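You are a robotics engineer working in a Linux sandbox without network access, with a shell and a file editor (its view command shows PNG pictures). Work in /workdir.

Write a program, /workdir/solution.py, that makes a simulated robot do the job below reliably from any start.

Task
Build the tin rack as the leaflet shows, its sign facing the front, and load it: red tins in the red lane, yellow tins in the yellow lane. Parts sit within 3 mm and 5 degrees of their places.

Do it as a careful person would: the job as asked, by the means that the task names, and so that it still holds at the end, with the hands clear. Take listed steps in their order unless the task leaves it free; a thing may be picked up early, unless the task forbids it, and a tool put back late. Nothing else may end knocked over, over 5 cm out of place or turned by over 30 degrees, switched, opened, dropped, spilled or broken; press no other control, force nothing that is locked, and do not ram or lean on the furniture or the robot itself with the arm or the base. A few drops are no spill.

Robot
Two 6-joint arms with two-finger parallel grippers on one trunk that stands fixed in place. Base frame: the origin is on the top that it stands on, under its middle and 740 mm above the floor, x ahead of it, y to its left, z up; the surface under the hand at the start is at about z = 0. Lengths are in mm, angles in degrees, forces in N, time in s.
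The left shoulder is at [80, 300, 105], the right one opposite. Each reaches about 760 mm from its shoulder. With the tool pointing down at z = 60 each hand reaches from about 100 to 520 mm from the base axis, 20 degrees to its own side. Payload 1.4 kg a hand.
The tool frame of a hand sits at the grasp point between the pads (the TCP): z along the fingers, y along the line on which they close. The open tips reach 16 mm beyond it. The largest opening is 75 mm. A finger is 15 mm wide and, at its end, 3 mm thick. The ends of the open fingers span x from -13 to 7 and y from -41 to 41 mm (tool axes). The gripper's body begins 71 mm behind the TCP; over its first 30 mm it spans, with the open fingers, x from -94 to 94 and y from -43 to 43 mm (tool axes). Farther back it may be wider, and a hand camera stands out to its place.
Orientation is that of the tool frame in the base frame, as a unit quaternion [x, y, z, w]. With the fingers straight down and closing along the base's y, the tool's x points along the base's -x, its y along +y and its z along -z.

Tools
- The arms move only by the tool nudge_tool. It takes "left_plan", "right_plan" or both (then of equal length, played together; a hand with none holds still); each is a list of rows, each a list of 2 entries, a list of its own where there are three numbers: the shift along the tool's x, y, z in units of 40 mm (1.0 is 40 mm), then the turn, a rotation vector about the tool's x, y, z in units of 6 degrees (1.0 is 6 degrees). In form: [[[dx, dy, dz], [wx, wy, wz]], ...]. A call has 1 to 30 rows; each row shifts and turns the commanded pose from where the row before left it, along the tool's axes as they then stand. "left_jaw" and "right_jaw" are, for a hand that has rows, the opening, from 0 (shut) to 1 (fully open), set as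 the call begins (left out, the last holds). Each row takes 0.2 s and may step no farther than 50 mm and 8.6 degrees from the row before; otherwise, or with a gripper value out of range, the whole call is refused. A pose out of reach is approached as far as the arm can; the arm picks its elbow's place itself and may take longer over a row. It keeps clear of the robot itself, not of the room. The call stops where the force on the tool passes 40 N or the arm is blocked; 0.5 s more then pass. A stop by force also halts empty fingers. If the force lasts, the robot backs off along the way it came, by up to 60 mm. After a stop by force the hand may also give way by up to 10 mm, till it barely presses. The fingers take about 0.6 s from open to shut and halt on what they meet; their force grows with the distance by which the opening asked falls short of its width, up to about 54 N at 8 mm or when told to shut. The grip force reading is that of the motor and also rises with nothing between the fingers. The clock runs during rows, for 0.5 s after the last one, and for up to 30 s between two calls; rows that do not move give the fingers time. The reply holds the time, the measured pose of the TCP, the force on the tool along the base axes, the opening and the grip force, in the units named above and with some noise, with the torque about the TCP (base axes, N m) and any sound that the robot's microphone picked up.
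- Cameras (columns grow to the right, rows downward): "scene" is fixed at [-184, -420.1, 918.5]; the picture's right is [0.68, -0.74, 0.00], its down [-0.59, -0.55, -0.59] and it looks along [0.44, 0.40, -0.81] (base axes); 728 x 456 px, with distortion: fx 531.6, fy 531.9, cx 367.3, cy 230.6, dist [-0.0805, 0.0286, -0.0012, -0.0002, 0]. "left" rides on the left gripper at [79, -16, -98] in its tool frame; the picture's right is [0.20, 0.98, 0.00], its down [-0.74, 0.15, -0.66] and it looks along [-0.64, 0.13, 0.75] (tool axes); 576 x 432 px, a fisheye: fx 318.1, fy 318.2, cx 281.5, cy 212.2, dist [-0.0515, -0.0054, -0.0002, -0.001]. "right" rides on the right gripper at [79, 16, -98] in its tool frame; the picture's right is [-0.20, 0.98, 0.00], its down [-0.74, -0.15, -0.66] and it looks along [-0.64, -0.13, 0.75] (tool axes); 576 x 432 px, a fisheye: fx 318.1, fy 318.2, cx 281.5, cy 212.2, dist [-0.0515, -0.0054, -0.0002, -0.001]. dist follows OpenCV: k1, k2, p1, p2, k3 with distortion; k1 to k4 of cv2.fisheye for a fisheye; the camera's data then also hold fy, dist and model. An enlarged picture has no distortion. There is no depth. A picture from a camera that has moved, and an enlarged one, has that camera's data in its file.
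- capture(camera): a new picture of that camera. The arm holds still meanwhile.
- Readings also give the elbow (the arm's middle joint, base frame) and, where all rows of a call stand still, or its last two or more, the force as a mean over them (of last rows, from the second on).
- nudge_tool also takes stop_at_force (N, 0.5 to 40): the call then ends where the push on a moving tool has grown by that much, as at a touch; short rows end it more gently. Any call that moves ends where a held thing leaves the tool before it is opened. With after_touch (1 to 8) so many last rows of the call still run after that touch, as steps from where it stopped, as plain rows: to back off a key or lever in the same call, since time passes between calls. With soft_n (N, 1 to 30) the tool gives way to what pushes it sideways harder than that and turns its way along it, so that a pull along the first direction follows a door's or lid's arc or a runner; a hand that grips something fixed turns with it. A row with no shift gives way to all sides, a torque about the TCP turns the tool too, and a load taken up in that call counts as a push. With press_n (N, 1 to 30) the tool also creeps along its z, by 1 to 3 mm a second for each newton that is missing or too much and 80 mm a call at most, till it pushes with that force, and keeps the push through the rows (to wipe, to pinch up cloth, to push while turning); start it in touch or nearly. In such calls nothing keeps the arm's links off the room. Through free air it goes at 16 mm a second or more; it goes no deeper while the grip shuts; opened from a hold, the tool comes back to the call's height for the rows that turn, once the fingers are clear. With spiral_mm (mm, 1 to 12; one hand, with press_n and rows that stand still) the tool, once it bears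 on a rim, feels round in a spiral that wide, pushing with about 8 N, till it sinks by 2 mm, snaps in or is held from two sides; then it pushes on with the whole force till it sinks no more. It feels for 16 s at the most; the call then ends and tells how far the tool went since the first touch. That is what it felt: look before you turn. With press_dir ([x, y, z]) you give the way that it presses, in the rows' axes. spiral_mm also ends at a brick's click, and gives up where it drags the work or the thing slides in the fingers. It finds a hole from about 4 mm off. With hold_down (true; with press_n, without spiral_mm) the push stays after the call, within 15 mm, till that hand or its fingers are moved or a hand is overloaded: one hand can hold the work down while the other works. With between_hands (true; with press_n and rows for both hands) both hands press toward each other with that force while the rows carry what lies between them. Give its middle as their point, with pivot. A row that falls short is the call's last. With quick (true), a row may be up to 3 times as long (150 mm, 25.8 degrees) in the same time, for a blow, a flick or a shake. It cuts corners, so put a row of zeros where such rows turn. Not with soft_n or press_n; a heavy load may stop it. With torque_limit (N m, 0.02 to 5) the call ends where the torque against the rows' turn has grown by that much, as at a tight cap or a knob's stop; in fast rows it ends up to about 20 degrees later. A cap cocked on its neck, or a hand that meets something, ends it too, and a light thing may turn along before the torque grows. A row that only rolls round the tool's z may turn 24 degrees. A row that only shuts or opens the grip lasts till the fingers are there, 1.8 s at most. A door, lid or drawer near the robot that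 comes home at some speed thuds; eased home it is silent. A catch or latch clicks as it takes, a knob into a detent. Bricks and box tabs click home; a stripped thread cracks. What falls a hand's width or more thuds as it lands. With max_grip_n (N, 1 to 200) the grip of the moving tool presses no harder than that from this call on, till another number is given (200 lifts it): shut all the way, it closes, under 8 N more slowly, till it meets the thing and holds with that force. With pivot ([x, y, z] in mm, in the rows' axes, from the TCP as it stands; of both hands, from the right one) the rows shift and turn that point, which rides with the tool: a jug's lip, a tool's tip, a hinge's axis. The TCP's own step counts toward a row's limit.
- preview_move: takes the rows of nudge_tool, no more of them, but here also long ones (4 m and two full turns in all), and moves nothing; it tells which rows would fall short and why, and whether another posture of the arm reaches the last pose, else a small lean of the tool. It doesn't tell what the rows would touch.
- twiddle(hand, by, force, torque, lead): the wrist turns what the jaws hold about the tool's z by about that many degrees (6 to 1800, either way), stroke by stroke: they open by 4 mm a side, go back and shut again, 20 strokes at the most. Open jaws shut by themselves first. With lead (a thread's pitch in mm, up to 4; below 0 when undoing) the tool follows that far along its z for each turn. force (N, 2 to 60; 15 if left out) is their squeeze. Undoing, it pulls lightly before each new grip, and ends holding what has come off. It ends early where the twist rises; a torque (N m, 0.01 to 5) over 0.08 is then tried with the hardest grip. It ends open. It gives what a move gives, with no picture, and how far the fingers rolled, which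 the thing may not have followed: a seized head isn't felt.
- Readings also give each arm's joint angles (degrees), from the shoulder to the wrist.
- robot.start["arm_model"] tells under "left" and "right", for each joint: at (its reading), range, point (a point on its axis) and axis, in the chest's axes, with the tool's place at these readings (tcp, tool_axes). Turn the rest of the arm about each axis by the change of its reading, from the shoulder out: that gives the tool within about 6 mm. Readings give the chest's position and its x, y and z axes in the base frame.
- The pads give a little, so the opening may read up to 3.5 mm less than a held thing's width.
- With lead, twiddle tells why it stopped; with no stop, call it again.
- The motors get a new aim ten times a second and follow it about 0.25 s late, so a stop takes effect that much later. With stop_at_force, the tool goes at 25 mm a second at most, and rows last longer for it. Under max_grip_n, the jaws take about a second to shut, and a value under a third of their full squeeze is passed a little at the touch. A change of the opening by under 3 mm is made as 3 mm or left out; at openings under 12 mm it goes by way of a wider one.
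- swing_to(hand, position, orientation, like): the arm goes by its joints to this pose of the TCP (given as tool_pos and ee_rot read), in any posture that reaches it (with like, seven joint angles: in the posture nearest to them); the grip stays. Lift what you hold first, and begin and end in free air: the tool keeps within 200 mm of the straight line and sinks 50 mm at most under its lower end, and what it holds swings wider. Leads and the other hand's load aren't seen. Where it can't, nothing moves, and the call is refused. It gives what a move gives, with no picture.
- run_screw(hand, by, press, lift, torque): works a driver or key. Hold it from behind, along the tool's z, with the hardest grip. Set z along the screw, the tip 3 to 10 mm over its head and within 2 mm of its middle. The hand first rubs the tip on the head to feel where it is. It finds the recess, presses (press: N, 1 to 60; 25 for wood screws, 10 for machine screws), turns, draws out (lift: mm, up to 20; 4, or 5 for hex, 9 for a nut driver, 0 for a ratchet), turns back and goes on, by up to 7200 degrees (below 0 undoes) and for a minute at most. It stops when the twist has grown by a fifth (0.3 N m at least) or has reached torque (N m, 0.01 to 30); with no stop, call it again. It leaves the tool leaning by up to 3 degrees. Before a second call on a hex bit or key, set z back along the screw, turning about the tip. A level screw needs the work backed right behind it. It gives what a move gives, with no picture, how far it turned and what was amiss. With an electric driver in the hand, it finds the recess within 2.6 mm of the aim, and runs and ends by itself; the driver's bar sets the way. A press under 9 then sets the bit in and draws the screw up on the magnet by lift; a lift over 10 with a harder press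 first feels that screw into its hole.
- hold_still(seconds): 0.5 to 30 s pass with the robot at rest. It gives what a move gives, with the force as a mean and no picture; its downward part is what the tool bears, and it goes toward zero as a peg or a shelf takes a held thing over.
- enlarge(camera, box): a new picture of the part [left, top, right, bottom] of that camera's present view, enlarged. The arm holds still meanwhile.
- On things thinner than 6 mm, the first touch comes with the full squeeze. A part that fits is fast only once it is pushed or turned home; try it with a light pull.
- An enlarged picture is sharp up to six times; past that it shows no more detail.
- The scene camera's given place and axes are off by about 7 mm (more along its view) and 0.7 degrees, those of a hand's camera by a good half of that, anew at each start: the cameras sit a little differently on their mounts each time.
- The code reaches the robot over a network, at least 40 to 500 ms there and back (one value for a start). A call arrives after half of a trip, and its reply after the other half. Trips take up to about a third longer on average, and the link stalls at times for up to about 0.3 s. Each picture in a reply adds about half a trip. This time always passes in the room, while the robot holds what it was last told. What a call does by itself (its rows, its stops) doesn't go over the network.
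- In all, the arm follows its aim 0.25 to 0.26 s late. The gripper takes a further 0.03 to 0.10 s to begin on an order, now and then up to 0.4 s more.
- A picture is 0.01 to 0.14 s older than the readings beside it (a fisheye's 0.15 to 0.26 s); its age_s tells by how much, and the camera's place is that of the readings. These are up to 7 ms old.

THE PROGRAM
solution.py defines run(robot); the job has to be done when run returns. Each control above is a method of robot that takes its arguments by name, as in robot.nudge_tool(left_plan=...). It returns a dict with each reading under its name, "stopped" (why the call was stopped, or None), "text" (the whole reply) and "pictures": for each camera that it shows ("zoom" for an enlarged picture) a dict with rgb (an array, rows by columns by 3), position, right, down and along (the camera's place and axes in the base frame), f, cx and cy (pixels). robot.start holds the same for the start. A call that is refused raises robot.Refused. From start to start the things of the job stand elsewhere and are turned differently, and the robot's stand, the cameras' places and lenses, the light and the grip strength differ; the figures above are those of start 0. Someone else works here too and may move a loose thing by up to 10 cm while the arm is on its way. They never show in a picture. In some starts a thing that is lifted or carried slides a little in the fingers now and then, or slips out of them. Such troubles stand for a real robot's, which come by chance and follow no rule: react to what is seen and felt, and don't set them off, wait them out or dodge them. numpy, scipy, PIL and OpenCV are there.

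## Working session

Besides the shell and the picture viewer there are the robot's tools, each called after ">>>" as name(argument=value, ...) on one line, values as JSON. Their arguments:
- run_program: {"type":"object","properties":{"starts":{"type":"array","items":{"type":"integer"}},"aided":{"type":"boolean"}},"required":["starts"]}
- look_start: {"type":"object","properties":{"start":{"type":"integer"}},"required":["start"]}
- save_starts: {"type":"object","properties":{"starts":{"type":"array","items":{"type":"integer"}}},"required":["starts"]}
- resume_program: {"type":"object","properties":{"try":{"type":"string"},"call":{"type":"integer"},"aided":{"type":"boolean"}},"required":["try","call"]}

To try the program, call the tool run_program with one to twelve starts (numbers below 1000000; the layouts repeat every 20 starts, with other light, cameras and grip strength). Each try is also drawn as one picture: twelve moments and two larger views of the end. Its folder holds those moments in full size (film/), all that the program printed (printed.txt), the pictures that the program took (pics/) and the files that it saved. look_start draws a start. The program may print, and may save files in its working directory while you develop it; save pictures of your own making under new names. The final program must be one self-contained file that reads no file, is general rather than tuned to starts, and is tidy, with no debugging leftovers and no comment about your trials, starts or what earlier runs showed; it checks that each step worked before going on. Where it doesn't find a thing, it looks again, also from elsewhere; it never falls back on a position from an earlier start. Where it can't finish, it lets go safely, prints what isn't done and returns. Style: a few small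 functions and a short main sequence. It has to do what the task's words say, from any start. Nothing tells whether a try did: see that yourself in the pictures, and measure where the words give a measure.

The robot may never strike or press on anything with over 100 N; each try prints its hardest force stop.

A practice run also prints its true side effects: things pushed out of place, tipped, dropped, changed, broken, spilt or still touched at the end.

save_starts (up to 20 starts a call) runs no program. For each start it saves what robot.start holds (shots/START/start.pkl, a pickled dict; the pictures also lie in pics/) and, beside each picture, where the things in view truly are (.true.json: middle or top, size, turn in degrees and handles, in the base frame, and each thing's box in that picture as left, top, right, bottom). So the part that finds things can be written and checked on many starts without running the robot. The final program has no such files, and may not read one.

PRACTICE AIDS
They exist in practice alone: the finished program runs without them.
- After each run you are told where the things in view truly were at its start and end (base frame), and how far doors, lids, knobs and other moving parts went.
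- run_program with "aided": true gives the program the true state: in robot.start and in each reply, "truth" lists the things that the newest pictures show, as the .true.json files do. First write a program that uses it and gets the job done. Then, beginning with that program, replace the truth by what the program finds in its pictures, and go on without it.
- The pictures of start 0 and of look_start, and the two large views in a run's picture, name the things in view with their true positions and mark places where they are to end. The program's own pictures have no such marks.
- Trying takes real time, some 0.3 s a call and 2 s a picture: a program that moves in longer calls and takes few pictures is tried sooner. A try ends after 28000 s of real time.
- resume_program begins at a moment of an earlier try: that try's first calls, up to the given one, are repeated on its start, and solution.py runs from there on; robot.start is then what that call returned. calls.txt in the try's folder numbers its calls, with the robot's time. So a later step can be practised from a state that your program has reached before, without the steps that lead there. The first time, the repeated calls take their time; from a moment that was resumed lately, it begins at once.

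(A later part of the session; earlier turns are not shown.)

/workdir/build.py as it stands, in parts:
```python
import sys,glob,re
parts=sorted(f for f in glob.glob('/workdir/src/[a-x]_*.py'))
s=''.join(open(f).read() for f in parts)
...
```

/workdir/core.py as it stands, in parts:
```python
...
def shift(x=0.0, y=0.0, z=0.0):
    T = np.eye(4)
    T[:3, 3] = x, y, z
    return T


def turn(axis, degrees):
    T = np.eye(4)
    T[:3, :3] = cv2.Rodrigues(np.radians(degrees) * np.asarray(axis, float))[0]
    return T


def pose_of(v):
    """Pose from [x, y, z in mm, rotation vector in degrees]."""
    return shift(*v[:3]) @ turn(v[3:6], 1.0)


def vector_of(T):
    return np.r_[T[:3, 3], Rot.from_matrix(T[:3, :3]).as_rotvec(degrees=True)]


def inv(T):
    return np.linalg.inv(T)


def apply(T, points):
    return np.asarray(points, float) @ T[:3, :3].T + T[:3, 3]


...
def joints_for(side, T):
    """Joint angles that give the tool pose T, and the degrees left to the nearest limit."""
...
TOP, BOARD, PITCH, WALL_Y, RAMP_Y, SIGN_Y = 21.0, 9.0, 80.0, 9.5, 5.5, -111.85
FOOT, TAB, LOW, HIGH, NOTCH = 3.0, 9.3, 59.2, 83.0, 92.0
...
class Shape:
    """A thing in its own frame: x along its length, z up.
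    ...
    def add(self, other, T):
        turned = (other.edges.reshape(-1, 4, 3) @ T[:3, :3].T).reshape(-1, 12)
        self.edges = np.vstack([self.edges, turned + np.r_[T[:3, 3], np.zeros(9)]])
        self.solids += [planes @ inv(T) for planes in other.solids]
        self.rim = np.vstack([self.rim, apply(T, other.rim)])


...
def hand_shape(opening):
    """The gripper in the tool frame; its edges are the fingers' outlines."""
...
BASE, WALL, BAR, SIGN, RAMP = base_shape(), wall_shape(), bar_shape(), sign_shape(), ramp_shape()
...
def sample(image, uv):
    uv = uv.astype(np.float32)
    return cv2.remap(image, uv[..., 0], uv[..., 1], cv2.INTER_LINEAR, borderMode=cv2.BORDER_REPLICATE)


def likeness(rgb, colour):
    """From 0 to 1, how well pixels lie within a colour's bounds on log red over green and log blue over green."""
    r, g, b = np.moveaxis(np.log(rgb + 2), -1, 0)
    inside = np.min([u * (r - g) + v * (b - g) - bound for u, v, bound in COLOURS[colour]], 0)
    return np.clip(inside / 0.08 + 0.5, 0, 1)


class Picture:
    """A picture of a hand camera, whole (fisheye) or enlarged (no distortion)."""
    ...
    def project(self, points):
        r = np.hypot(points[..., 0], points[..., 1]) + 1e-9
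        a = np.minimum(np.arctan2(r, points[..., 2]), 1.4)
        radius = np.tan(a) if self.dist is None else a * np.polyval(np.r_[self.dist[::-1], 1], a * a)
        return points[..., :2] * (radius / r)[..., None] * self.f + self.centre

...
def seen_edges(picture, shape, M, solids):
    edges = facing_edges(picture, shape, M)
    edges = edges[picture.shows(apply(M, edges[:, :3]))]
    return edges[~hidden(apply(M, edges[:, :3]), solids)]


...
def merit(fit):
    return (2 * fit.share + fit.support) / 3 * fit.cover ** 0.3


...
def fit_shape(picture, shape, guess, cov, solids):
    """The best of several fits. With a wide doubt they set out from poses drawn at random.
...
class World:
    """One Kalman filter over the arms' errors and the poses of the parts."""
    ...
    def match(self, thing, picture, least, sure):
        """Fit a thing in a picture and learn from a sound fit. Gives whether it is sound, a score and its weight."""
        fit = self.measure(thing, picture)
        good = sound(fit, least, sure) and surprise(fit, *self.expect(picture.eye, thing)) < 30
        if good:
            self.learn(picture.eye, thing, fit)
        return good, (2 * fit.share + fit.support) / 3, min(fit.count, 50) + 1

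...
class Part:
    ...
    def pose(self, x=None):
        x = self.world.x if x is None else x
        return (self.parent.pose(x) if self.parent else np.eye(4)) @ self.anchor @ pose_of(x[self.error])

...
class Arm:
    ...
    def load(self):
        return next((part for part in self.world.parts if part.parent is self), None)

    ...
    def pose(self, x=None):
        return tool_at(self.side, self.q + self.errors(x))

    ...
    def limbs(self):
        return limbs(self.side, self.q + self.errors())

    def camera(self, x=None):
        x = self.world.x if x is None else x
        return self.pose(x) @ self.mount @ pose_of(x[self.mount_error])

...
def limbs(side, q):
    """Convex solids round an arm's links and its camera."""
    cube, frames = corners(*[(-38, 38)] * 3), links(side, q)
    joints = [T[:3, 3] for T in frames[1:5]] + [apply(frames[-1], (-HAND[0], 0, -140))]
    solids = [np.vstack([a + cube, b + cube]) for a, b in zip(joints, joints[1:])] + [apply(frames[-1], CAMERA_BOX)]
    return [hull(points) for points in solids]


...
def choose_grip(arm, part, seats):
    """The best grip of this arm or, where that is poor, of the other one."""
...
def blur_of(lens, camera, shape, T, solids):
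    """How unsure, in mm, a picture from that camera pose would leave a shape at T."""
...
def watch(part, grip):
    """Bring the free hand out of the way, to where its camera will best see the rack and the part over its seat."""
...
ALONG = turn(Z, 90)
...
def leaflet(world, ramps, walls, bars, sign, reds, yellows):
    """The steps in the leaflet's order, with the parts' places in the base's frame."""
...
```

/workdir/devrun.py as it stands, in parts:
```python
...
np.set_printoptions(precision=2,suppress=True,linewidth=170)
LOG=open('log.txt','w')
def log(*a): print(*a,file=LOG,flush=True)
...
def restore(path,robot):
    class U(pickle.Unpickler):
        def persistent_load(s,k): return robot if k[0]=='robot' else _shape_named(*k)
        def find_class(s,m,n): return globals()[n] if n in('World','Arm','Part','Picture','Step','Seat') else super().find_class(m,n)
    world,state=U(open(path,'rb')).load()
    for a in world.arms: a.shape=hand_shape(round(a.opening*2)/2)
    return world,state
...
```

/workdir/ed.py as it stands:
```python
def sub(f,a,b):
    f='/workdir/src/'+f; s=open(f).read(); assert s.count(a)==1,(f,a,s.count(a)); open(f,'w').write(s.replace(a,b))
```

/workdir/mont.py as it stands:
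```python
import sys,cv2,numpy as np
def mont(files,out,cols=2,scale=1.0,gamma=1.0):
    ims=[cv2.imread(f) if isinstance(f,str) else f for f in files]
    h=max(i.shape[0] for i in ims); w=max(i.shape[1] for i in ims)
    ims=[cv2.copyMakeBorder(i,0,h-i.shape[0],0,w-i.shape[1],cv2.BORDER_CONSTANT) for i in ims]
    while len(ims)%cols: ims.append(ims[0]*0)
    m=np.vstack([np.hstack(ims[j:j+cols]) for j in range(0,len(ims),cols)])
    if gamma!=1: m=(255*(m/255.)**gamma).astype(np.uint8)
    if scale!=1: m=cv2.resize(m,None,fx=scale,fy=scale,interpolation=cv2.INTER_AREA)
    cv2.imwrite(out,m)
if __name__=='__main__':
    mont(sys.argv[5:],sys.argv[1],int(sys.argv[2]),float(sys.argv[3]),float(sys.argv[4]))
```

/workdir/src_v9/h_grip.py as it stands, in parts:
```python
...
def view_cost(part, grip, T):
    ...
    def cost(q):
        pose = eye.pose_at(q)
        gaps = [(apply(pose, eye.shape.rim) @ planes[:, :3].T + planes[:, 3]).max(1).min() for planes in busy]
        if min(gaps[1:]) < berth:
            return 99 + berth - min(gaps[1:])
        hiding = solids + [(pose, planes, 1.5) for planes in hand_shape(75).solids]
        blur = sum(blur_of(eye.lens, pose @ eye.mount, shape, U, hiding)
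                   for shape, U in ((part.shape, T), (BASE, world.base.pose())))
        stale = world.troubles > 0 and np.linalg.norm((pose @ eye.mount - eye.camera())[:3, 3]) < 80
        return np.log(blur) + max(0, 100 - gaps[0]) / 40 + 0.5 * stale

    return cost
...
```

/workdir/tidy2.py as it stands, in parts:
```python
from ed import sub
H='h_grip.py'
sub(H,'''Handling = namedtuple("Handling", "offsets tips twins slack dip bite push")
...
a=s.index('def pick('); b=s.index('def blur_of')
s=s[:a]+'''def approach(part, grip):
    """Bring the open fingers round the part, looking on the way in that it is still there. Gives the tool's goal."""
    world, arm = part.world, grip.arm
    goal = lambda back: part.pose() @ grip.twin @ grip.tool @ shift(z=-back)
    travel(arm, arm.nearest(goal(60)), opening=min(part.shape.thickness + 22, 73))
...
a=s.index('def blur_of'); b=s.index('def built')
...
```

```bash
cd /workdir; cat src/a_geom.py | sed -n 1,60p; cat src/e_arm.py src/f_plan.py
```

```text
"""Build the tin rack as its leaflet shows and load it.

The hand cameras find the parts by fitting the edges of their shapes. The same fits tell the errors of the arms,
so that a held part can be lined up with its seat, lowered lightly into it and then seen to be there.
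Lengths are in mm, angles in degrees; poses are 4 x 4 matrices.
"""
from collections import namedtuple
from contextlib import suppress
from functools import lru_cache, partial
from itertools import islice, permutations, product

import cv2
import numpy as np
from scipy.linalg import block_diag, eigh
from scipy.sparse.csgraph import dijkstra
from scipy.spatial import ConvexHull
from scipy.spatial.distance import cdist
from scipy.spatial.transform import Rotation as Rot


# ---------------------------------------------------------------- poses

X, Y, Z = np.eye(3)


def shift(x=0.0, y=0.0, z=0.0):
    T = np.eye(4)
    T[:3, 3] = x, y, z
    return T


def turn(axis, degrees):
    T = np.eye(4)
    T[:3, :3] = cv2.Rodrigues(np.radians(degrees) * np.asarray(axis, float))[0]
    return T


def pose_of(v):
    """Pose from [x, y, z in mm, rotation vector in degrees]."""
    return shift(*v[:3]) @ turn(v[3:6], 1.0)


def vector_of(T):
    return np.r_[T[:3, 3], Rot.from_matrix(T[:3, :3]).as_rotvec(degrees=True)]


def inv(T):
    return np.linalg.inv(T)


def apply(T, points):
    return np.asarray(points, float) @ T[:3, :3].T + T[:3, 3]


def heading(T):
    return np.degrees(np.arctan2(T[1, 0], T[0, 0]))


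def wrap(degrees):
    return (degrees + 180.0) % 360.0 - 180.0


# ---------------------------------------------------------------- moving an arm

PLAY = np.array([0.2, 0.25, 0.25, 0.2, 0.15, 0.2])
GIVE = np.array([0, 0.66, 0.72, 4.2, 4.2, 0])
RUN_UP = np.array([0.8, -0.8, 0.8, 0.8, -1.3, 1.2])


class Mishap(Exception):
    """A step did not go as planned."""


class Arm:
    """An arm with its gripper and camera. Poses are true ones: the joints' errors are allowed for."""
    known = True

    def __init__(self, world, side):
        self.world, self.side, self.q = world, side, None
        self.offset = world.unknowns([1.5, 1.5, 1.5, 1.5, 1.5, 3.5])
        self.play = world.unknowns(PLAY)
        self.mount_error = world.unknowns([2.5, 2.5, 4.5, 0.3, 0.3, 0.3])
        self.note(world.robot.start)
        self.park = self.aim = self.sent = self.q
        self.sag, self.way = np.zeros((2, 6))
        self.lens = Picture(world.robot.start["pictures"][side], self)
        self.mount = inv(tool_at(side, self.q)) @ self.lens.pose

    @property
    def other(self):
        return next(arm for arm in self.world.arms if arm is not self)

    @property
    def load(self):
        return next((part for part in self.world.parts if part.parent is self), None)

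    def load_points(self):
        """Points on what the hand holds, in the tool's frame."""
        return apply(inv(self.pose()) @ self.load.pose(), self.load.shape.rim) if self.load else np.zeros((0, 3))

    def note(self, reply):
        T = shift(*reply[self.side + "_tool_pos"])
        T[:3, :3] = Rot.from_quat(reply[self.side + "_ee_rot"]).as_matrix()
        self.moved_to(T)
        self.opening, self.upthrust = reply[self.side + "_finger_gap"], reply[self.side + "_wrist_force"][2]
        self.shape = hand_shape(round(self.opening * 2) / 2)

    def moved_to(self, reading):
        q = joints_for(self.side, reading)[0]
        if self.q is not None:
            travel = np.maximum(abs(q - self.q) - 0.1, 0)
            keep = np.exp(-travel / 15)
            self.world.forget(self.play, keep, np.hypot(PLAY * np.sqrt(1 - keep ** 2), 0.5 * np.minimum(travel, PLAY)))
        self.q = q

    def chain(self):
        return np.r_[self.offset, self.play]

    def errors(self, x=None):
        x = self.world.x if x is None else x
        return x[self.offset] + x[self.play]

    def pose(self, x=None):
        return tool_at(self.side, self.q + self.errors(x))

    def pose_at(self, q):
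        return tool_at(self.side, q + self.errors())

    def limbs(self):
        return limbs(self.side, self.q + self.errors())

    def camera(self, x=None):
        x = self.world.x if x is None else x
        return self.pose(x) @ self.mount @ pose_of(x[self.mount_error])

    def joints(self, T):
        """The readings at which the tool truly has the pose T."""
        return joints_for(self.side, T)[0] - self.errors()

    def nearest(self, T):
        """The same; but where the wrist can't bend that far the tool leans out, and out of reach it comes nearer."""
        for _ in range(60):
            q = self.joints(T)
            at, outward = shift(*T[:3, 3]), turn(Z, q[0])
            if q[2] < LIMITS[2, 0] + 2:
                T = shift(*-(0.3 + 0.25 * (LIMITS[2, 0] + 2 - q[2])) * outward[:3, 0]) @ T
            elif q[3] > LIMITS[3, 1] - 2.9:
                T = at @ turn(outward[:3, 1], 0.4 * (LIMITS[3, 1] - 3 - q[3])) @ inv(at) @ T
            else:
                break
        return within_limits(q, 2)

    def rows(self, path):
        """The rows that take the command through a list of joint readings."""
        poses = [tool_at(self.side, q) for q in [self.sent] + path]
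        steps = [vector_of(inv(a) @ b) for a, b in zip(poses, poses[1:])]
        return [[(v[:3] / 40).tolist(), (v[3:] / 6).tolist()] for v in steps]

    def allowance(self, q):
        """What the command needs beyond the readings q, for the joints' sag and for the weight of the base."""
        if not self.load or self.load.shape is not BASE:
            return self.sag
        return self.sag + GIVE * [(tool_at(self.side, q + step) - tool_at(self.side, q))[2, 3] for step in np.eye(6)]

    def follow(self, route, opening=None, touching=False):
        """Move by the joints through a list of readings, with the joints' sag and friction made up for."""
        jaw, commands = {} if opening is None else {self.side + "_jaw": opening / 75}, []
        for q in route:
            self.way, self.aim = np.where(abs(q - self.aim) > 0.03, np.sign(q - self.aim), self.way), q
            commands.append(within_limits(q + self.allowance(q) + friction_at(q) * self.way, 1))
        path = self.stations(commands)
        for i in range(0, len(path), 30):
            reply = self.world.robot.nudge_tool(**{self.side + "_plan": self.rows(path[i:i + 30])}, **jaw)
            for arm in self.world.arms:
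                arm.note(reply)
            self.sent = path[i:i + 30][-1]
            if reply["stopped"] or abs(self.q + self.allowance(self.q) - self.sent).max() > 6:
                log("SYNC", reply["stopped"], self.sent, self.sag, self.q)
                self.aim, self.sent, self.sag = self.q, self.q, np.zeros(6)
                raise Mishap(reply["stopped"] or "the arm fell short of its aim")
        if not touching:
            self.sag = np.clip(self.sag + 0.7 * (self.aim - self.q), -4, 4)

    def stations(self, route):
        path = [self.sent]
        for q in route:
            path += stations(self.side, path[-1], q)
        return path[1:]

    def swing(self, route, **options):
        """The same, with a pause at the end to settle."""
        self.follow(route + route[-1:], **options)

    def line(self, T, step=15.0, **options):
        """Move the tool straight to the pose T."""
        here = self.pose_at(self.aim)
        n = int(np.linalg.norm(T[:3, 3] - here[:3, 3]) / step) + 1
        self.swing([self.nearest(blend(here, T, (i + 1) / n)) for i in range(n)], **options)

    def above(self, q):
        """How far the tool is above where it would be at the readings q."""
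        return (tool_at(self.side, self.q) - tool_at(self.side, q))[2, 3]

    def apart(self, a, b):
        """How far the load's places lie apart at two joint readings; height counts less."""
        off = apply(tool_at(self.side, a), self.load_points()) - apply(tool_at(self.side, b), self.load_points())
        return np.linalg.norm(off * (1, 1, 0.35), axis=1).max()

    def hover(self, goal):
        """Come down on the readings goal, each joint always from the same side, till the load is in place."""
        away = self.nearest(shift(z=10) @ self.pose_at(goal)) - goal
        away = np.where(abs(away) > abs(RUN_UP), away, np.where(abs(away) > 0.2, np.copysign(RUN_UP, away), RUN_UP))
        for within in (0.6, 0.8, 1.0, 1.2):
            self.swing([goal + away, goal + away, goal + away / 2, goal])
            log("hover", round(self.apart(self.q, goal), 2), self.q - goal)
            if self.apart(self.q, goal) < within:
                return

    def jaw(self, opening):
        """Open or shut the fingers with the arm at ease where it is."""
        self.aim, self.way = self.q, np.zeros(6)
        self.follow([self.q] * 3, opening, touching=True)

    def snap(self, points=None):
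        """A picture; given points, one enlarged round them."""
        robot = self.world.robot
        if points is None:
            picture = Picture(robot.capture(camera=self.side)["pictures"][self.side], self)
        else:
            size = np.array(self.lens.image.shape[1::-1])
            uv = np.clip(self.lens.project(apply(inv(self.camera()), points)), 0, size)
            half = np.clip(np.ptp(uv, axis=0).max() / 2 + 10, 45, 170)
            middle = np.clip((uv.min(0) + uv.max(0)) / 2, half, size - half)
            box = np.r_[middle - half, middle + half].tolist()
            picture = Picture(robot.enlarge(camera=self.side, box=box)["pictures"]["zoom"], self)
        self.moved_to(picture.pose @ inv(self.mount))
        return picture


def friction_at(q):
    """How many degrees the joints trail their command. For the shoulder that grows with the arm's reach."""
    reach = np.linalg.norm((links("left", q)[4][:3, 3] - SHOULDER["left"])[:2])
    return np.array([0.19, reach / 600, 0.46, 0.32, 0.32, 0.31])


def stations(side, a, b):
    """Joint readings from a (left out) to b, no more than 36 mm and 7.2 degrees apart at the tool."""
    n = 1
    while True:
        path = [a + (b - a) * i / n for i in range(n + 1)]
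        poses = [tool_at(side, q) for q in path]
        moves = np.array([vector_of(inv(p) @ q) for p, q in zip(poses, poses[1:])])
        worst = max(np.linalg.norm(moves[:, :3], axis=1).max() / 36, np.linalg.norm(moves[:, 3:], axis=1).max() / 7.2)
        if worst <= 1:
            return path[1:]
        n = int(n * worst) + 1


# ---------------------------------------------------------------- keeping clear

VIEW_ABOVE_AXIS = 19.0


class Obstacles:
    """All that an arm has to keep clear of, as convex solids in the robot's frame."""

    def __init__(self, arm, ignore=(), floor=0.0):
        world = arm.world
        solids = list(world.surroundings)
        if arm.other not in ignore:
            solids += arm.other.limbs() + [hull(apply(arm.other.pose(), arm.other.shape.rim))]
        for part in world.parts:
            if part.known and part.parent is not arm and part not in ignore:
                to_part = inv(part.pose())
                solids += [planes @ to_part for planes in part.shape.solids]
        self.arm, self.planes, self.floor = arm, np.vstack(solids), floor
        self.starts = np.cumsum([0] + [len(planes) for planes in solids[:-1]])
        self.points = np.vstack([arm.shape.rim, arm.load_points()])

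    def gap(self, T, points=None):
        """The least distance to an obstacle with the tool at T; below 0 inside one."""
        points = apply(T, self.points if points is None else points)
        outside = np.maximum.reduceat(self.planes[:, :3] @ points.T + self.planes[:, 3:], self.starts)
        return min(outside.min(), points[:, 2].min() - self.floor)

    def gap_at(self, q):
        return self.gap(self.arm.pose_at(q))


def limbs(side, q):
    """Convex solids round an arm's links and its camera."""
    cube, frames = corners(*[(-38, 38)] * 3), links(side, q)
    joints = [T[:3, 3] for T in frames[1:5]] + [apply(frames[-1], (-HAND[0], 0, -140))]
    solids = [np.vstack([a + cube, b + cube]) for a, b in zip(joints, joints[1:])] + [apply(frames[-1], CAMERA_BOX)]
    return [hull(points) for points in solids]


def standing_things(leaflet=None):
    """The camera mast, the arms' feet and the leaflet, given by the middle of its foot.

    Till that is known, a slab covers all the parts too.
    """
    x, y, wide = (440, 60, 330) if leaflet is None else (*leaflet, 240)
    foot = np.vstack([corners((20, 134), (250, 362), (0, 115)), corners((20, 110), (250, 362), [160])])
    stand = np.vstack([corners((x + back, 750), (y - wide, y + wide), [z]) for back, z in ((0, 0), (160, 280))])
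    solids = [corners((-200, 35), (-60, 60), (0, 900)), foot, foot * (1, -1, 1), stand]
    if leaflet is None:
        solids.append(corners((100, 700), (-600, 800), (0, 95)))
    return [hull(points) for points in solids]


def waypoint(arm, goal, size, rng):
    """Joint readings drawn at random above the direct way to the readings goal."""
    q = arm.q + (goal - arm.q) * np.clip(rng.uniform(-0.4, 1.4), 0, 1)
    if rng.random() < 0.5:
        return arm.nearest(shift(*size * rng.normal([0, 0, 100], 45)) @ arm.pose_at(q))
    return within_limits(q + size * rng.normal([0, -35, 20, 0, 0, 0], [6, 12, 22, 18, 8, 5]), 4)


def routes(arm, goal, clear):
    """Clear ways to the readings goal, the shortest first."""
    rng, nodes = np.random.default_rng(1), [arm.q, goal]

    @lru_cache(None)
    def passable(i, j):
        way = np.linspace(nodes[i], nodes[j], int(abs(nodes[j] - nodes[i]).max() / 2.5) + 2)
        return all(map(clear, rng.permutation(way)))

    if passable(0, 1):
        yield [goal]
    nodes += filter(clear, [waypoint(arm, goal, size, rng) for size in np.linspace(0.15, 1, 120)])
    lengths = cdist(nodes, nodes) + 10
    lengths[0, 1] = 0
    while True:
        before, way = dijkstra(lengths, indices=0, return_predecessors=True)[1], [1]
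        while way[0] > 0:
            way.insert(0, before[way[0]])
        if way[0] < 0:
            return
        legs = sorted(zip(way, way[1:]), key=min)
        blocked = next((leg for leg in legs if not passable(*leg)), None)
        if not blocked:
            yield [nodes[i] for i in way[1:]]
        lengths[blocked or (slice(None), way[1])] = 0


def in_reach(arm, route):
    path = arm.stations(route)
    preview = arm.world.robot.preview_move(**{arm.side + "_plan": arm.rows(path[::-(len(path) // 30 + 1)][::-1])})
    if "fall short" in preview["text"]: log("PREVIEW", preview["text"])
    return "fall short" not in preview["text"]


def travel(arm, goal, margin=25.0, **options):
    """Go by the joints to the readings goal, keeping clear by the margin except near both ends."""
    obstacles = Obstacles(arm)
    ends = [(tool_at(arm.side, q)[:3, 3], max(obstacles.gap_at(q), -3) - 2) for q in (arm.q, goal)]

    def clear(q, share):
        at = tool_at(arm.side, q)[:3, 3]
        near_ends = [gap + share * 0.15 * np.linalg.norm(at - end) for end, gap in ends]
        return obstacles.gap_at(q) >= min(share * margin, *near_ends)

    for share in (1, 0.6, 0.3):
        for route in islice(routes(arm, goal, partial(clear, share=share)), 4):
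            if in_reach(arm, route):
                return arm.swing(route, **options)
    raise Mishap("there is no clear way")


def vantages(arm, point, distance, bearing, steep, spread=20.0, margin=30.0, aside=0.0):
    """Costs and joint readings, best first, that bring the point into the free upper half of the picture."""
    rng, obstacles, options = np.random.default_rng(0), Obstacles(arm), []
    for _ in range(2000):
        slant, reach = rng.uniform(5, 65), distance * rng.uniform(0.7, 1.2)
        sight = shift(*point) @ turn(Z, bearing + rng.uniform(-spread, spread)) @ turn(Y, 180 - slant)
        lens = sight @ turn(Z, rng.uniform(0, 180)) @ shift(z=-reach)
        T = lens @ turn(Y, rng.uniform(-aside, aside)) @ turn(X, -VIEW_ABOVE_AXIS) @ inv(arm.mount)
        q = arm.joints(T)
        if room_of(q) > 6 and np.linalg.norm(T[:2, 3] - SHOULDER[arm.side][:2]) > 190:
            cost = abs(slant - steep) / 30 + 3 * abs(reach / distance - 1)
            options.append((cost + np.linalg.norm(q - arm.q) / 200 + abs(q[4]) / 100, T, q))
    options.sort(key=first)
    return ((cost, q) for cost, T, q in options if obstacles.gap(T) > margin)
```

```bash
cd /workdir; cat > t20.py <<'E'
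from core import *
import json
np.set_printoptions(precision=2,suppress=True,linewidth=170)
P='runs/047_start107/pics/'
def pic(n):
    d=json.load(open(P+n+'.json')); d['rgb']=cv2.imread(P+n+'.png')[...,::-1]
    return Picture(d,None),d
B=shift(286,19,0)@turn(Z,-78)
rack=Shape('rack'); rack.add(BASE,np.eye(4))
parts=[(WALL,shift(x,WALL_Y,TOP-8)@ALONG) for x in(-80,0,80)]+[(BAR,shift(0,WALL_Y+y,TOP-8+top-28)) for y,top in((NOTCH,HIGH),(-NOTCH,LOW))]
for s,T in parts: rack.add(s,T)
def basefit(p):
    best=None
    for k in range(3):
        g=inv(p.pose)@B@pose_of(np.random.default_rng(k).normal(0,[6,6,6,1,1,1])*(k>0))
        f=fit_shape(p,rack,g,np.diag(np.square([15,15,15,4,4,4])),[])
        f=fit_shape(p,rack,f.pose,np.diag(np.square([3,3,3,1,1,1])),[])
        if best is None or merit(f)>merit(best): best=f
    return best
ims=[]
for pair in [('421_zoom','422_left'),('431_zoom','432_left'),('436_zoom','437_left'),('628_zoom','629_zoom')]:
    for n in pair:
        p,d=pic(n); f=basefit(p); M=f.pose
        sol=[(M@T,pl,0.8) for s,T in parts for pl in s.solids]+[(M,BASE.solids[0],0)]
        print(n,'rack %.2f'%f.share,'cam in base',inv(M)[:3,3])
        im=cv2.resize(d['rgb'][...,::-1],None,fx=2,fy=2,interpolation=cv2.INTER_CUBIC); im=(255*(im/255.)**.7).astype(np.uint8)
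        home=shift(0,SIGN_Y,TOP-8)
        for name,G,col in(('home',home,(0,0,255)),('true',inv(B)@shift(174,2,21)@turn(Z,-79),(0,255,0))):
            g=fit_shape(p,SIGN,M@G,np.diag(np.square([1.5,1.5,1.5,1,1,.7])),sol)
            print('   ',name,'%.2f/%.2f/%d'%(g.share,g.support,g.count),vector_of(inv(M@home)@g.pose))
            for u,v in p.project(apply(g.pose,seen_edges(p,SIGN,g.pose,sol)[:,:3])): cv2.circle(im,(int(u*2+1),int(v*2+1)),1,col,-1)
        u,v=(p.project(apply(M@home,[0,0,18]))*2).astype(int)
        im=cv2.copyMakeBorder(im,200,200,200,200,0); ims.append(im[v:v+400,u+50:u+350])
from mont import mont
mont(ims,'v/a.png',4)
E
python3 t20.py
```

```text
421_zoom rack 0.84 cam in base [340.08 -80.19 395.21]
    home 0.59/0.13/66 [ 0.21  1.69 -0.3  -0.65  0.13  0.02]
    true 0.74/0.11/116 [-6.49  0.16  7.75 -3.85  0.14  0.19]
422_left rack 0.69 cam in base [-121.29 -132.84  161.33]
    home 0.50/0.23/103 [ 1.05  0.4   0.86 -0.23  0.24  0.89]
    true 0.53/0.14/152 [-6.33 -0.56  8.05  1.14 -0.29 -0.01]
431_zoom rack 0.85 cam in base [340.11 -80.6  395.25]
    home 0.67/0.35/66 [ 0.36  1.65 -0.51 -0.61 -0.01  0.06]
    true 0.78/0.11/116 [-6.61  0.21  7.9  -3.85  0.16  0.13]
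432_left rack 0.72 cam in base [-123.6  -132.19  186.03]
    home 0.59/0.18/93 [ 0.62 -3.04 -0.45  0.49  0.06  0.06]
    true 0.51/0.27/144 [-6.71 -0.51  7.95  2.07 -0.21 -0.21]
436_zoom rack 0.85 cam in base [340.24 -79.96 395.23]
    home 0.72/0.22/67 [-0.3  -2.98  0.59  0.74 -0.53 -0.73]
    true 0.90/0.36/117 [-6.64 -1.98  8.14  0.75 -0.23 -0.85]
437_left rack 0.74 cam in base [-128.34 -133.85  235.37]
    home 0.79/0.43/92 [-2.51 -0.01 -0.51  0.66 -0.56 -1.02]
    true 0.85/0.71/151 [-6.96 -2.39  7.98 -1.36  0.13 -0.96]
628_zoom rack 0.67 cam in base [-252.39 -151.49  292.91]
    home 0.89/0.28/92 [-0.39  0.61  0.11 -0.07  0.14 -1.03]
    true 1.00/1.00/148 [-6.59 -1.53  9.01 -0.91 -0.22 -1.11]
629_zoom rack 0.64 cam in base [ 229.93 -128.22  320.35]
    home 0.68/0.30/66 [-0.06 -0.89  0.02  0.11  0.09 -0.89]
    true 1.00/1.00/117 [-7.97 -1.93  9.3  -0.98 -0.13 -0.87]
```

View /workdir/v/a.png

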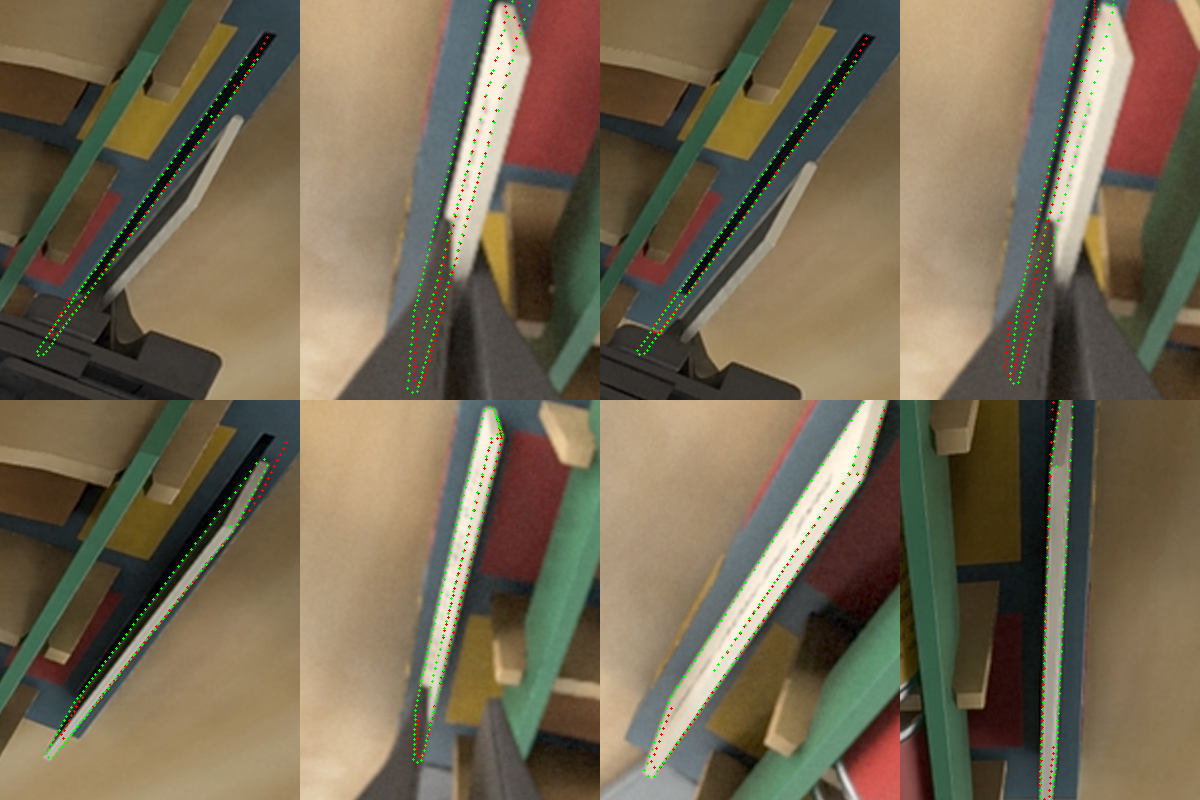

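```bash
cd /workdir
nproc; cat > t21.py <<'E'
from core import *
import core, pickle, glob, re, sys
from multiprocessing import Pool
np.set_printoptions(precision=2,suppress=True,linewidth=170)
def files(run):
    out=[]; cnt={}
    for l in open(run+'/log.txt'):
        m=re.match(r'  o(\d+) (\w) (.{10})',l)
        if m:
            k=cnt.get(m[1],0); cnt[m[1]]=k+1
            if m[3].strip()=='sign' and k<=1 and not (out and out[-1][1]==m[1]): out.append((f'{run}/m{m[1]}_{k}.pkl',m[1],m[2]))
    return out
def job(f):
    d=pickle.load(open(f[0],'rb')); p=Picture(d['pic'],None); res=[]
    for painted in (0,np.inf):
        SIGN.painted=painted
        g=fit_shape(p,SIGN,d['guess'],d['cov'],d['blockers']); res+=[g.share,g.support,g.count]
        if not painted: g0=g
    e=seen_edges(p,SIGN,g0.pose,d['blockers'])
    view=inv(g0.pose)[:3,3]-[0,0,18]
    return f[0],f[2],np.array(res),vector_of(inv(g0.pose)@g.pose),np.degrees(np.arcsin(-view[1]/np.linalg.norm(view)))
if __name__=='__main__':
    fs=[f for r in sorted(glob.glob('runs/04[168]_*')) for f in files(r)]
    with Pool(6) as pool: R=pool.map(job,fs)
    pickle.dump(R,open('v/t21.pkl','wb'))
    for side in 'lr':
        A=np.array([r[2] for r in R if r[1]==side]); print(side,len(A),'mean',A.mean(0),'p10',np.percentile(A,10,axis=0))
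        print(' off-plane',np.percentile([r[4] for r in R if r[1]==side],[0,10,25,50,75,90,100]))
    for r in R:
        if r[2][3]<r[2][0]-0.15: print(*r)
E
time python3 t21.py | head -60
```

```text
2
l 204 mean [ 0.91  0.74 72.    0.91  0.74 72.16] p10 [ 0.7   0.44 40.    0.7   0.45 40.  ]
 off-plane [-2.89  3.89  5.07  6.08  6.82  7.35 13.32]
r 156 mean [ 0.9   0.71 73.93  0.89  0.68 73.3 ] p10 [ 0.73  0.3  41.5   0.64  0.19 41.5 ]
 off-plane [-28.32 -11.5   -5.64   3.66  12.72  16.54  26.03]
runs/041_start75/m163_0.pkl r [ 0.9   0.73 79.    0.68  0.24 79.  ] [-0.1  -0.06  0.34 -0.03  0.26  0.02] -6.597958564107681
runs/041_start90/m241_0.pkl r [ 0.79  0.46 76.    0.54  0.24 68.  ] [ 1.63 -0.19  2.97 -0.17  3.48  0.02] -4.755733987369534
runs/041_start90/m248_0.pkl r [ 0.76  0.42 59.    0.55  0.28 58.  ] [ 1.69 -0.27  0.82 -0.08 -0.89 -0.04] -5.041318801865337
runs/046_start96/m170_0.pkl l [ 0.98  0.6  60.    0.82  0.51 60.  ] [ 0.04  0.06 -0.03  0.06 -0.02 -0.  ] 5.48648232324506
runs/048_start111/m172_0.pkl l [ 0.67  0.43 39.    0.23  0.03 64.  ] [ 8.31 -1.46  3.93 -1.09 -1.62 -0.24] 2.977624453562521
real	1m8.516s
user	2m12.474s
sys	0m1.145s
```

```bash
cd /workdir; cat > t22.py <<'E'
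exec(open('t20.py').read().split('ims=[]')[0])
import core
for n in ['408_zoom','414_zoom','418_zoom','421_zoom','431_zoom','436_zoom','628_zoom','629_zoom']:
    p,d=pic(n); M=basefit(p).pose
    sol=[(M@T,pl,0.8) for s,T in parts for pl in s.solids]+[(M,BASE.solids[0],0)]
    home=shift(0,SIGN_Y,TOP-8)
    s=n
    for painted in (0,np.inf):
        SIGN.painted=painted
        for G in (home, home@shift(-6,0,8),home@shift(-5,0,14)):
            g=fit_shape(p,SIGN,M@G,np.diag(np.square([1.5,1.5,1.5,1,1,.7])),sol)
            s+='  %.2f/%.2f'%(g.share,g.support)
        s+='  |'
    print(s)
    uv=p.project(apply(M,[[x,SIGN_Y,TOP] for x in (60,40,20)]+[[x,SIGN_Y+5,TOP] for x in (60,40)]))
    c=sample(p.image,uv[None])[0]; print('   ',c.round().tolist(),likeness(c,'cream'))
E
python3 t22.py
```

```text
408_zoom  0.48/0.19  0.61/0.27  0.57/0.23  |  0.42/0.12  0.58/0.25  0.55/0.23  |
    [[1.0, 2.0, 3.0], [6.0, 6.0, 4.0], [7.0, 7.0, 6.0], [27.0, 38.0, 42.0], [27.0, 38.0, 43.0]] [0. 1. 1. 0. 0.]
414_zoom  0.47/0.32  0.58/0.32  0.50/0.22  |  0.41/0.18  0.55/0.24  0.46/0.20  |
    [[1.0, 3.0, 4.0], [2.0, 3.0, 5.0], [2.0, 3.0, 4.0], [25.0, 35.0, 39.0], [22.0, 30.0, 34.0]] [0. 0. 0. 0. 0.]
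418_zoom  0.61/0.25  0.64/0.24  0.63/0.28  |  0.44/0.08  0.48/0.26  0.49/0.21  |
    [[2.0, 3.0, 4.0], [2.0, 4.0, 5.0], [1.0, 4.0, 5.0], [26.0, 36.0, 40.0], [24.0, 35.0, 40.0]] [0. 0. 0. 0. 0.]
421_zoom  0.59/0.13  0.73/0.11  0.72/0.36  |  0.30/0.08  0.44/0.19  0.43/0.13  |
    [[2.0, 4.0, 4.0], [2.0, 4.0, 5.0], [1.0, 3.0, 3.0], [27.0, 38.0, 42.0], [26.0, 37.0, 42.0]] [0. 0. 0. 0. 0.]
431_zoom  0.67/0.35  0.76/0.36  0.75/0.29  |  0.62/0.13  0.54/0.07  0.52/0.07  |
    [[2.0, 3.0, 4.0], [2.0, 4.0, 5.0], [1.0, 4.0, 5.0], [28.0, 38.0, 43.0], [26.0, 37.0, 42.0]] [0. 0. 0. 0. 0.]
436_zoom  0.72/0.22  0.90/0.18  0.91/0.46  |  0.73/0.25  0.71/0.34  0.89/0.31  |
    [[1.0, 3.0, 3.0], [0.0, 1.0, 1.0], [1.0, 1.0, 0.0], [18.0, 25.0, 28.0], [12.0, 16.0, 19.0]] [0.   0.   0.89 0.   0.  ]
628_zoom  0.89/0.28  1.00/1.00  0.99/0.59  |  0.89/0.28  1.00/1.00  0.99/0.59  |
    [[180.0, 162.0, 137.0], [212.0, 195.0, 169.0], [222.0, 205.0, 182.0], [222.0, 210.0, 188.0], [226.0, 212.0, 190.0]] [1. 1. 1. 1. 1.]
629_zoom  0.68/0.30  1.00/1.00  0.99/0.46  |  0.71/0.33  1.00/1.00  0.99/0.46  |
    [[2.0, 3.0, 3.0], [88.0, 81.0, 66.0], [114.0, 109.0, 93.0], [13.0, 19.0, 20.0], [7.0, 10.0, 11.0]] [0. 1. 1. 0. 0.]
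```

```bash
cd /workdir; cat dry.py | head -80; cat dryall.sh; ls runs/046_start92/ck_*
```

```text
# kinematic dry run of the whole flow on true layouts (no pictures): finds planning failures
from devlib import *
import json,traceback
VERB=os.environ.get('V')
core.log=lambda *a: print('     ',*a) if VERB and a[0] not in('hover','change','entry','felt','seen','home?','lag') else None
core.trouble=lambda step,m: (print('    MISHAP',step.part.shape.name,m), (_ for _ in ()).throw(KeyboardInterrupt()) if R.bump() else None)
class Robot:
    Refused=ZeroDivisionError
    def __init__(s,start):
        s.start=start; s.t=0; s.calls=0; s.pics=0; s.T={}; s.gap={'left':75,'right':75}; s.n=0; s.thick=0; s.mingap=99
        for side in s.gap:
            T=shift(*start[side+'_tool_pos']); T[:3,:3]=Rot.from_quat(start[side+'_ee_rot']).as_matrix(); s.T[side]=T
    def bump(s): s.n+=1; return s.n>4
    def nudge_tool(s,**k):
        for side in s.gap:
            for r in k.get(side+'_plan',[]):
                v=np.r_[np.array(r[0])*40,np.array(r[1])*6]; assert np.linalg.norm(v[:3])<50 and np.linalg.norm(v[3:])<8.6,v
                s.T[side]=s.T[side]@pose_of(v); s.t+=0.2
            if side+'_jaw' in k: s.gap[side]=k[side+'_jaw']*75 or s.thick-1
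        s.t+=0.8; s.calls+=1; r={'stopped':None,'text':''}
        for side in s.gap: r.update({side+'_tool_pos':s.T[side][:3,3],side+'_ee_rot':Rot.from_matrix(s.T[side][:3,:3]).as_quat(),side+'_finger_gap':s.gap[side],side+'_wrist_force':[0,0,0]})
        return r
    def preview_move(s,**k): s.t+=0.3; return {'text':''}
def snap(self,points=None): R.pics+=1; R.t+=0.4; return self.lens
core.friction_at=lambda q: 0*q
Arm.snap=snap; World.see=lambda *a,**k: True
_pick=core.pick
def pick(part,*a): R.thick=part.shape.thickness; return _pick(part,*a)
core.pick=pick
def spot(parts,picture):
    arm=picture.eye
    for T in TRUTH.get(parts[0].shape,[]):
        missing=[p for p in parts if not p.known]; w=arm.world
        if missing and arm.lens.shows(apply(inv(arm.camera()),apply(T,parts[0].shape.rim))).mean()>0.9 and all(np.linalg.norm((p.pose()-T)[:2,3])>30 for p in w.parts if p.known and p.shape is parts[0].shape): missing[0].put(T,np.ones(6))
core.spot=spot
def locate(part,picture,guesses,grace=0):
    c=inv(part.pose())@picture.eye.camera(); return True
core.locate=locate
_travel=core.travel
def travel(arm,*a,**k):
    t0=time.process_time(); r=_travel(arm,*a,**k); dt=time.process_time()-t0
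    if dt>2: print('    slow travel',round(dt,1),arm.load and arm.load.shape.name)
core.travel=travel
def layout(s):
    things={}
    for f in glob.glob(f'/workdir/shots/{s}/**/*.true.json',recursive=True):
        t=json.load(open(f)); t=t.get('things',t) if isinstance(t,dict) else t
        for x in t: things[(x['name'],tuple(x['centre']))]=x
    out={}
    for x in things.values():
        sh,T=truth_pose(x)
        if sh: out.setdefault(sh,[]).append(T)
    out[KIT]=[out[SIGN][0]@shift(0,115,-9)]
    return out
if __name__=='__main__':
  for s in map(int,sys.argv[1].split(',')):
    TRUTH=layout(s); R=Robot(pickle.load(open(f'/workdir/shots/{s}/start.pkl','rb'))); t0=time.process_time()
    try: core.run(R); msg='ok'
    except (Mishap,KeyboardInterrupt) as e: msg='FAIL '+repr(e)+' '+' > '.join(f.name for f in traceback.extract_tb(e.__traceback__))
    print(s,msg,'sim',round(R.t),'calls',R.calls,'pics',R.pics,'cpu',round(time.process_time()-t0),flush=True)
export OMP_NUM_THREADS=1 OPENBLAS_NUM_THREADS=1
timeout 560 python3 dry.py 15,0,1,2,3,4,5,6,7,8 > /tmp/d1.txt 2>&1 &
timeout 560 python3 dry.py 9,10,11,12,13,14,16,17,18,19 > /tmp/d2.txt 2>&1; wait; cat /tmp/d1.txt /tmp/d2.txt | uniq
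runs/046_start92/ck_0_53.pkl
runs/046_start92/ck_10_397.pkl
runs/046_start92/ck_11_446.pkl
runs/046_start92/ck_12_473.pkl
runs/046_start92/ck_13_501.pkl
runs/046_start92/ck_14_526.pkl
runs/046_start92/ck_1_89.pkl
runs/046_start92/ck_2_135.pkl
runs/046_start92/ck_3_168.pkl
runs/046_start92/ck_4_200.pkl
runs/046_start92/ck_5_236.pkl
runs/046_start92/ck_6_267.pkl
runs/046_start92/ck_7_294.pkl
runs/046_start92/ck_8_327.pkl
runs/046_start92/ck_9_364.pkl
```

```bash
cd /workdir; cat > ckl.py <<'E'
# load core + dev helpers offline; world(run,k) restores a checkpoint
import os,glob,sys
os.environ['OMP_NUM_THREADS']='1'
src=''.join(open(f).read() for f in sorted(glob.glob('/workdir/src/[a-x]_*.py')))+'\n'+open('/workdir/devrun.py').read().replace("open('log.txt','w')","open('/dev/null','w')")
exec(compile(src,'all','exec'))
World.measure=_measure
def load(run,k):
    w,(found,k0)=restore(glob.glob(f'/workdir/runs/{run}*/ck_{k}_*.pkl')[0],None)
    return w,leaflet(w,*found)
E
cat > t23.py <<'E'
exec(open('ckl.py').read())
import time
def travel(eye,q,**k): eye.q=q
for run in sys.argv[1:]:
    w,steps=load(run,7); st=steps[7]; t0=time.time()
    grip=choose_grip(st.arm,st.part,st.seats); watch(st.part,grip); eye=grip.arm.other
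    T=w.base.pose()@grip.seat.pose; c=inv(T)@eye.camera(); v=c[:3,3]-[0,0,18]
    out=[]
    for z in (0,14):
        U=shift(z=z)@T; hand=hand_shape(3); working=limbs(grip.arm.side,joints_for(grip.arm.side,U@grip.tool)[0])
        solids=[(o.pose(),pl,0.) for o in w.parts if o.known and o is not st.part for pl in o.shape.solids]+[(U@grip.tool,pl,1.5) for pl in hand.solids]+[(np.eye(4),pl,0.) for pl in working]+[(eye.pose(),pl,1.5) for pl in hand_shape(75).solids]
        C=inv(eye.camera()); out+=[len(seen_edges(eye.lens,SIGN,C@U,[(C@a,b,m) for a,b,m in solids])),round(blur_of(eye.lens,eye.camera(),SIGN,U,solids),2)]
    print(run,'base',vector_of(w.base.pose())[[0,1,5]].round(),'cam',eye.camera()[:3,3].round(),'off-plane %.0f dist %.0f'%(np.degrees(np.arcsin(-v[1]/np.linalg.norm(v))),np.linalg.norm(v)),out,'base blur %.2f'%blur_of(eye.lens,eye.camera(),BASE,w.base.pose(),[s for s in solids]),'%.1fs'%(time.time()-t0),flush=True)
E
R="046_start92 046_start93 046_start94 046_start95 046_start96 046_start97 046_start98 046_start99 046_start100 046_start110 048_start107 048_start111 041_start87 041_start88 041_start89 039_start61 039_start62 039_start63 039_start64 039_start65 039_start66"; echo $R > v/runs.txt; python3 t23.py $R
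```

```text
046_start92 base [296. 113. -95.] cam [ 276. -215.  256.] off-plane -17 dist 416 [30, np.float64(4.9), 47, np.float64(3.32)] base blur 0.88 2.3s
046_start93 base [263.  27. -87.] cam [ 237. -315.  215.] off-plane -10 dist 393 [31, np.float64(4.21), 72, np.float64(3.2)] base blur 0.77 0.7s
046_start94 base [355. -16. -85.] cam [ 203. -361.  241.] off-plane 10 dist 398 [30, np.float64(4.82), 73, np.float64(3.29)] base blur 0.89 0.9s
046_start95 base [303.  44. -90.] cam [ 182. -322.  252.] off-plane 2 dist 426 [30, np.float64(4.79), 65, np.float64(4.07)] base blur 0.87 0.9s
046_start96 base [308. 103. -86.] cam [  61. -150.  299.] off-plane 23 dist 386 [27, np.float64(4.95), 79, np.float64(3.0)] base blur 0.73 1.1s
046_start97 base [351.  48. -95.] cam [ 182. -270.  212.] off-plane 5 dist 378 [30, np.float64(4.77), 66, np.float64(4.06)] base blur 0.85 1.1s
046_start98 base [358.  36. -82.] cam [ 205. -294.  252.] off-plane 13 dist 386 [31, np.float64(4.25), 84, np.float64(3.09)] base blur 0.84 1.6s
046_start99 base [328. 141. -88.] cam [ 138. -193.  226.] off-plane 13 dist 392 [35, np.float64(3.99), 86, np.float64(3.05)] base blur 0.90 1.2s
046_start100 base [324.  68. -94.] cam [ 162. -254.  234.] off-plane 4 dist 391 [30, np.float64(4.78), 65, np.float64(4.04)] base blur 0.91 1.5s
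046_start110 base [316.   9. -81.] cam [ 226. -343.  230.] off-plane 5 dist 390 [30, np.float64(4.78), 65, np.float64(4.04)] base blur 0.87 0.7s
048_start107 base [302.  52. -90.] cam [ 109. -230.  294.] off-plane 12 dist 393 [30, np.float64(4.84), 64, np.float64(3.81)] base blur 0.85 1.0s
048_start111 base [327. -29. -79.] cam [ 218. -393.  287.] off-plane 9 dist 426 [30, np.float64(4.85), 64, np.float64(3.93)] base blur 0.94 0.7s
041_start87 base [286.  18. -78.] cam [ 219. -335.  237.] off-plane 4 dist 391 [30, np.float64(4.77), 65, np.float64(4.04)] base blur 0.89 0.8s
041_start88 base [289. 125. -83.] cam [ 138. -243.  239.] off-plane 12 dist 413 [35, np.float64(4.0), 85, np.float64(3.11)] base blur 0.94 1.5s
041_start89 base [332.  66. -95.] cam [ 429. -252.  371.] off-plane -27 dist 516 [22, np.float64(5.49), 32, np.float64(4.24)] base blur 0.66 1.1s
039_start61 base [344. 128. -80.] cam [ 177. -220.  246.] off-plane 17 dist 395 [33, np.float64(4.01), 86, np.float64(2.99)] base blur 0.88 1.5s
039_start62 base [ 306.   98. -102.] cam [ 247. -276.  239.] off-plane -17 dist 452 [32, np.float64(3.93), 48, np.float64(3.27)] base blur 1.44 1.4s
039_start63 base [318. 133. -84.] cam [ 232. -260.  246.] off-plane 2 dist 439 [30, np.float64(4.8), 65, np.float64(4.1)] base blur 0.89 1.5s
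039_start64 base [334.  21. -91.] cam [ 152. -259.  217.] off-plane 11 dist 346 [31, np.float64(4.27), 75, np.float64(3.16)] base blur 0.81 1.6s
039_start65 base [314.  80. -84.] cam [ 177. -256.  216.] off-plane 9 dist 374 [30, np.float64(4.8), 71, np.float64(3.34)] base blur 0.87 1.1s
039_start66 base [286.  87. -99.] cam [ 159. -241.  233.] off-plane -5 dist 400 [30, np.float64(4.79), 65, np.float64(4.05)] base blur 0.80 1.2s
```

```bash
cd /workdir; cp -r src src_v10pre; python3 - <<'E'
from ed import sub
sub('h_grip.py','''        return np.log(blur) + max(0, 100 - gaps[0]) / 40 + 0.5 * stale
''','''        sight = (inv(T) @ pose @ eye.mount)[:3, 3]
        edge_on = (part.shape is SIGN) * max(0, 0.5 + sight[1] / np.linalg.norm(sight))
        return np.log(blur) + max(0, 100 - gaps[0]) / 40 + 0.5 * stale + 3 * edge_on
''')
E
python3 t23.py $(cat v/runs.txt) | sed 's/np.float64//g'
```

```text
046_start92 base [296. 113. -95.] cam [  49. -169.  258.] off-plane 16 dist 393 [30, (4.86), 82, (3.08)] base blur 0.96 3.3s
046_start93 base [263.  27. -87.] cam [ 138. -268.  227.] off-plane 5 dist 349 [30, (4.81), 64, (3.92)] base blur 0.82 2.1s
046_start94 base [355. -16. -85.] cam [ 150. -377.  268.] off-plane 16 dist 435 [32, (4.1), 85, (3.08)] base blur 0.95 2.4s
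046_start95 base [303.  44. -90.] cam [ 147. -279.  239.] off-plane 7 dist 386 [30, (4.8), 64, (4.0)] base blur 0.86 2.4s
046_start96 base [308. 103. -86.] cam [  17. -141.  262.] off-plane 32 dist 375 [48, (3.68), 99, (2.63)] base blur 0.74 2.2s
046_start97 base [351.  48. -95.] cam [  85. -206.  257.] off-plane 21 dist 380 [30, (4.88), 83, (2.97)] base blur 0.81 3.2s
046_start98 base [358.  36. -82.] cam [  20. -162.  328.] off-plane 37 dist 416 [50, (3.79), 100, (2.42)] base blur 0.62 2.2s
046_start99 base [328. 141. -88.] cam [  46. -154.  270.] off-plane 26 dist 414 [39, (3.85), 95, (2.81)] base blur 1.02 2.4s
046_start100 base [324.  68. -94.] cam [  49. -185.  255.] off-plane 22 dist 381 [34, (4.02), 86, (2.9)] base blur 0.82 4.0s
046_start110 base [316.   9. -81.] cam [ 176. -305.  210.] off-plane 13 dist 348 [35, (4.01), 85, (3.01)] base blur 0.82 2.0s
048_start107 base [302.  52. -90.] cam [ 109. -230.  294.] off-plane 12 dist 393 [30, (4.84), 64, (3.81)] base blur 0.85 2.5s
048_start111 base [327. -29. -79.] cam [ 218. -393.  287.] off-plane 9 dist 426 [30, (4.85), 64, (3.93)] base blur 0.94 1.8s
041_start87 base [286.  18. -78.] cam [ 146. -273.  233.] off-plane 15 dist 337 [30, (4.86), 82, (3.04)] base blur 0.76 2.0s
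041_start88 base [289. 125. -83.] cam [  16. -136.  264.] off-plane 31 dist 376 [48, (3.67), 98, (2.64)] base blur 0.74 2.2s
041_start89 base [332.  66. -95.] cam [  51. -184.  259.] off-plane 23 dist 385 [34, (4.03), 86, (2.9)] base blur 0.81 2.8s
039_start61 base [344. 128. -80.] cam [  64. -187.  251.] off-plane 33 dist 405 [49, (3.66), 99, (2.72)] base blur 0.84 2.5s
039_start62 base [ 306.   98. -102.] cam [  25. -148.  432.] off-plane 13 dist 512 [24, (4.96), 51, (3.81)] base blur 1.17 3.4s
039_start63 base [318. 133. -84.] cam [  36. -133.  249.] off-plane 31 dist 376 [48, (3.67), 98, (2.66)] base blur 1.27 2.4s
039_start64 base [334.  21. -91.] cam [  67. -192.  252.] off-plane 26 dist 346 [30, (4.92), 78, (3.66)] base blur 0.73 2.2s
039_start65 base [314.  80. -84.] cam [  53. -184.  257.] off-plane 28 dist 369 [40, (3.67), 97, (2.67)] base blur 0.77 2.7s
039_start66 base [286.  87. -99.] cam [   5. -156.  296.] off-plane 18 dist 408 [30, (4.88), 72, (3.78)] base blur 0.84 3.4s
```

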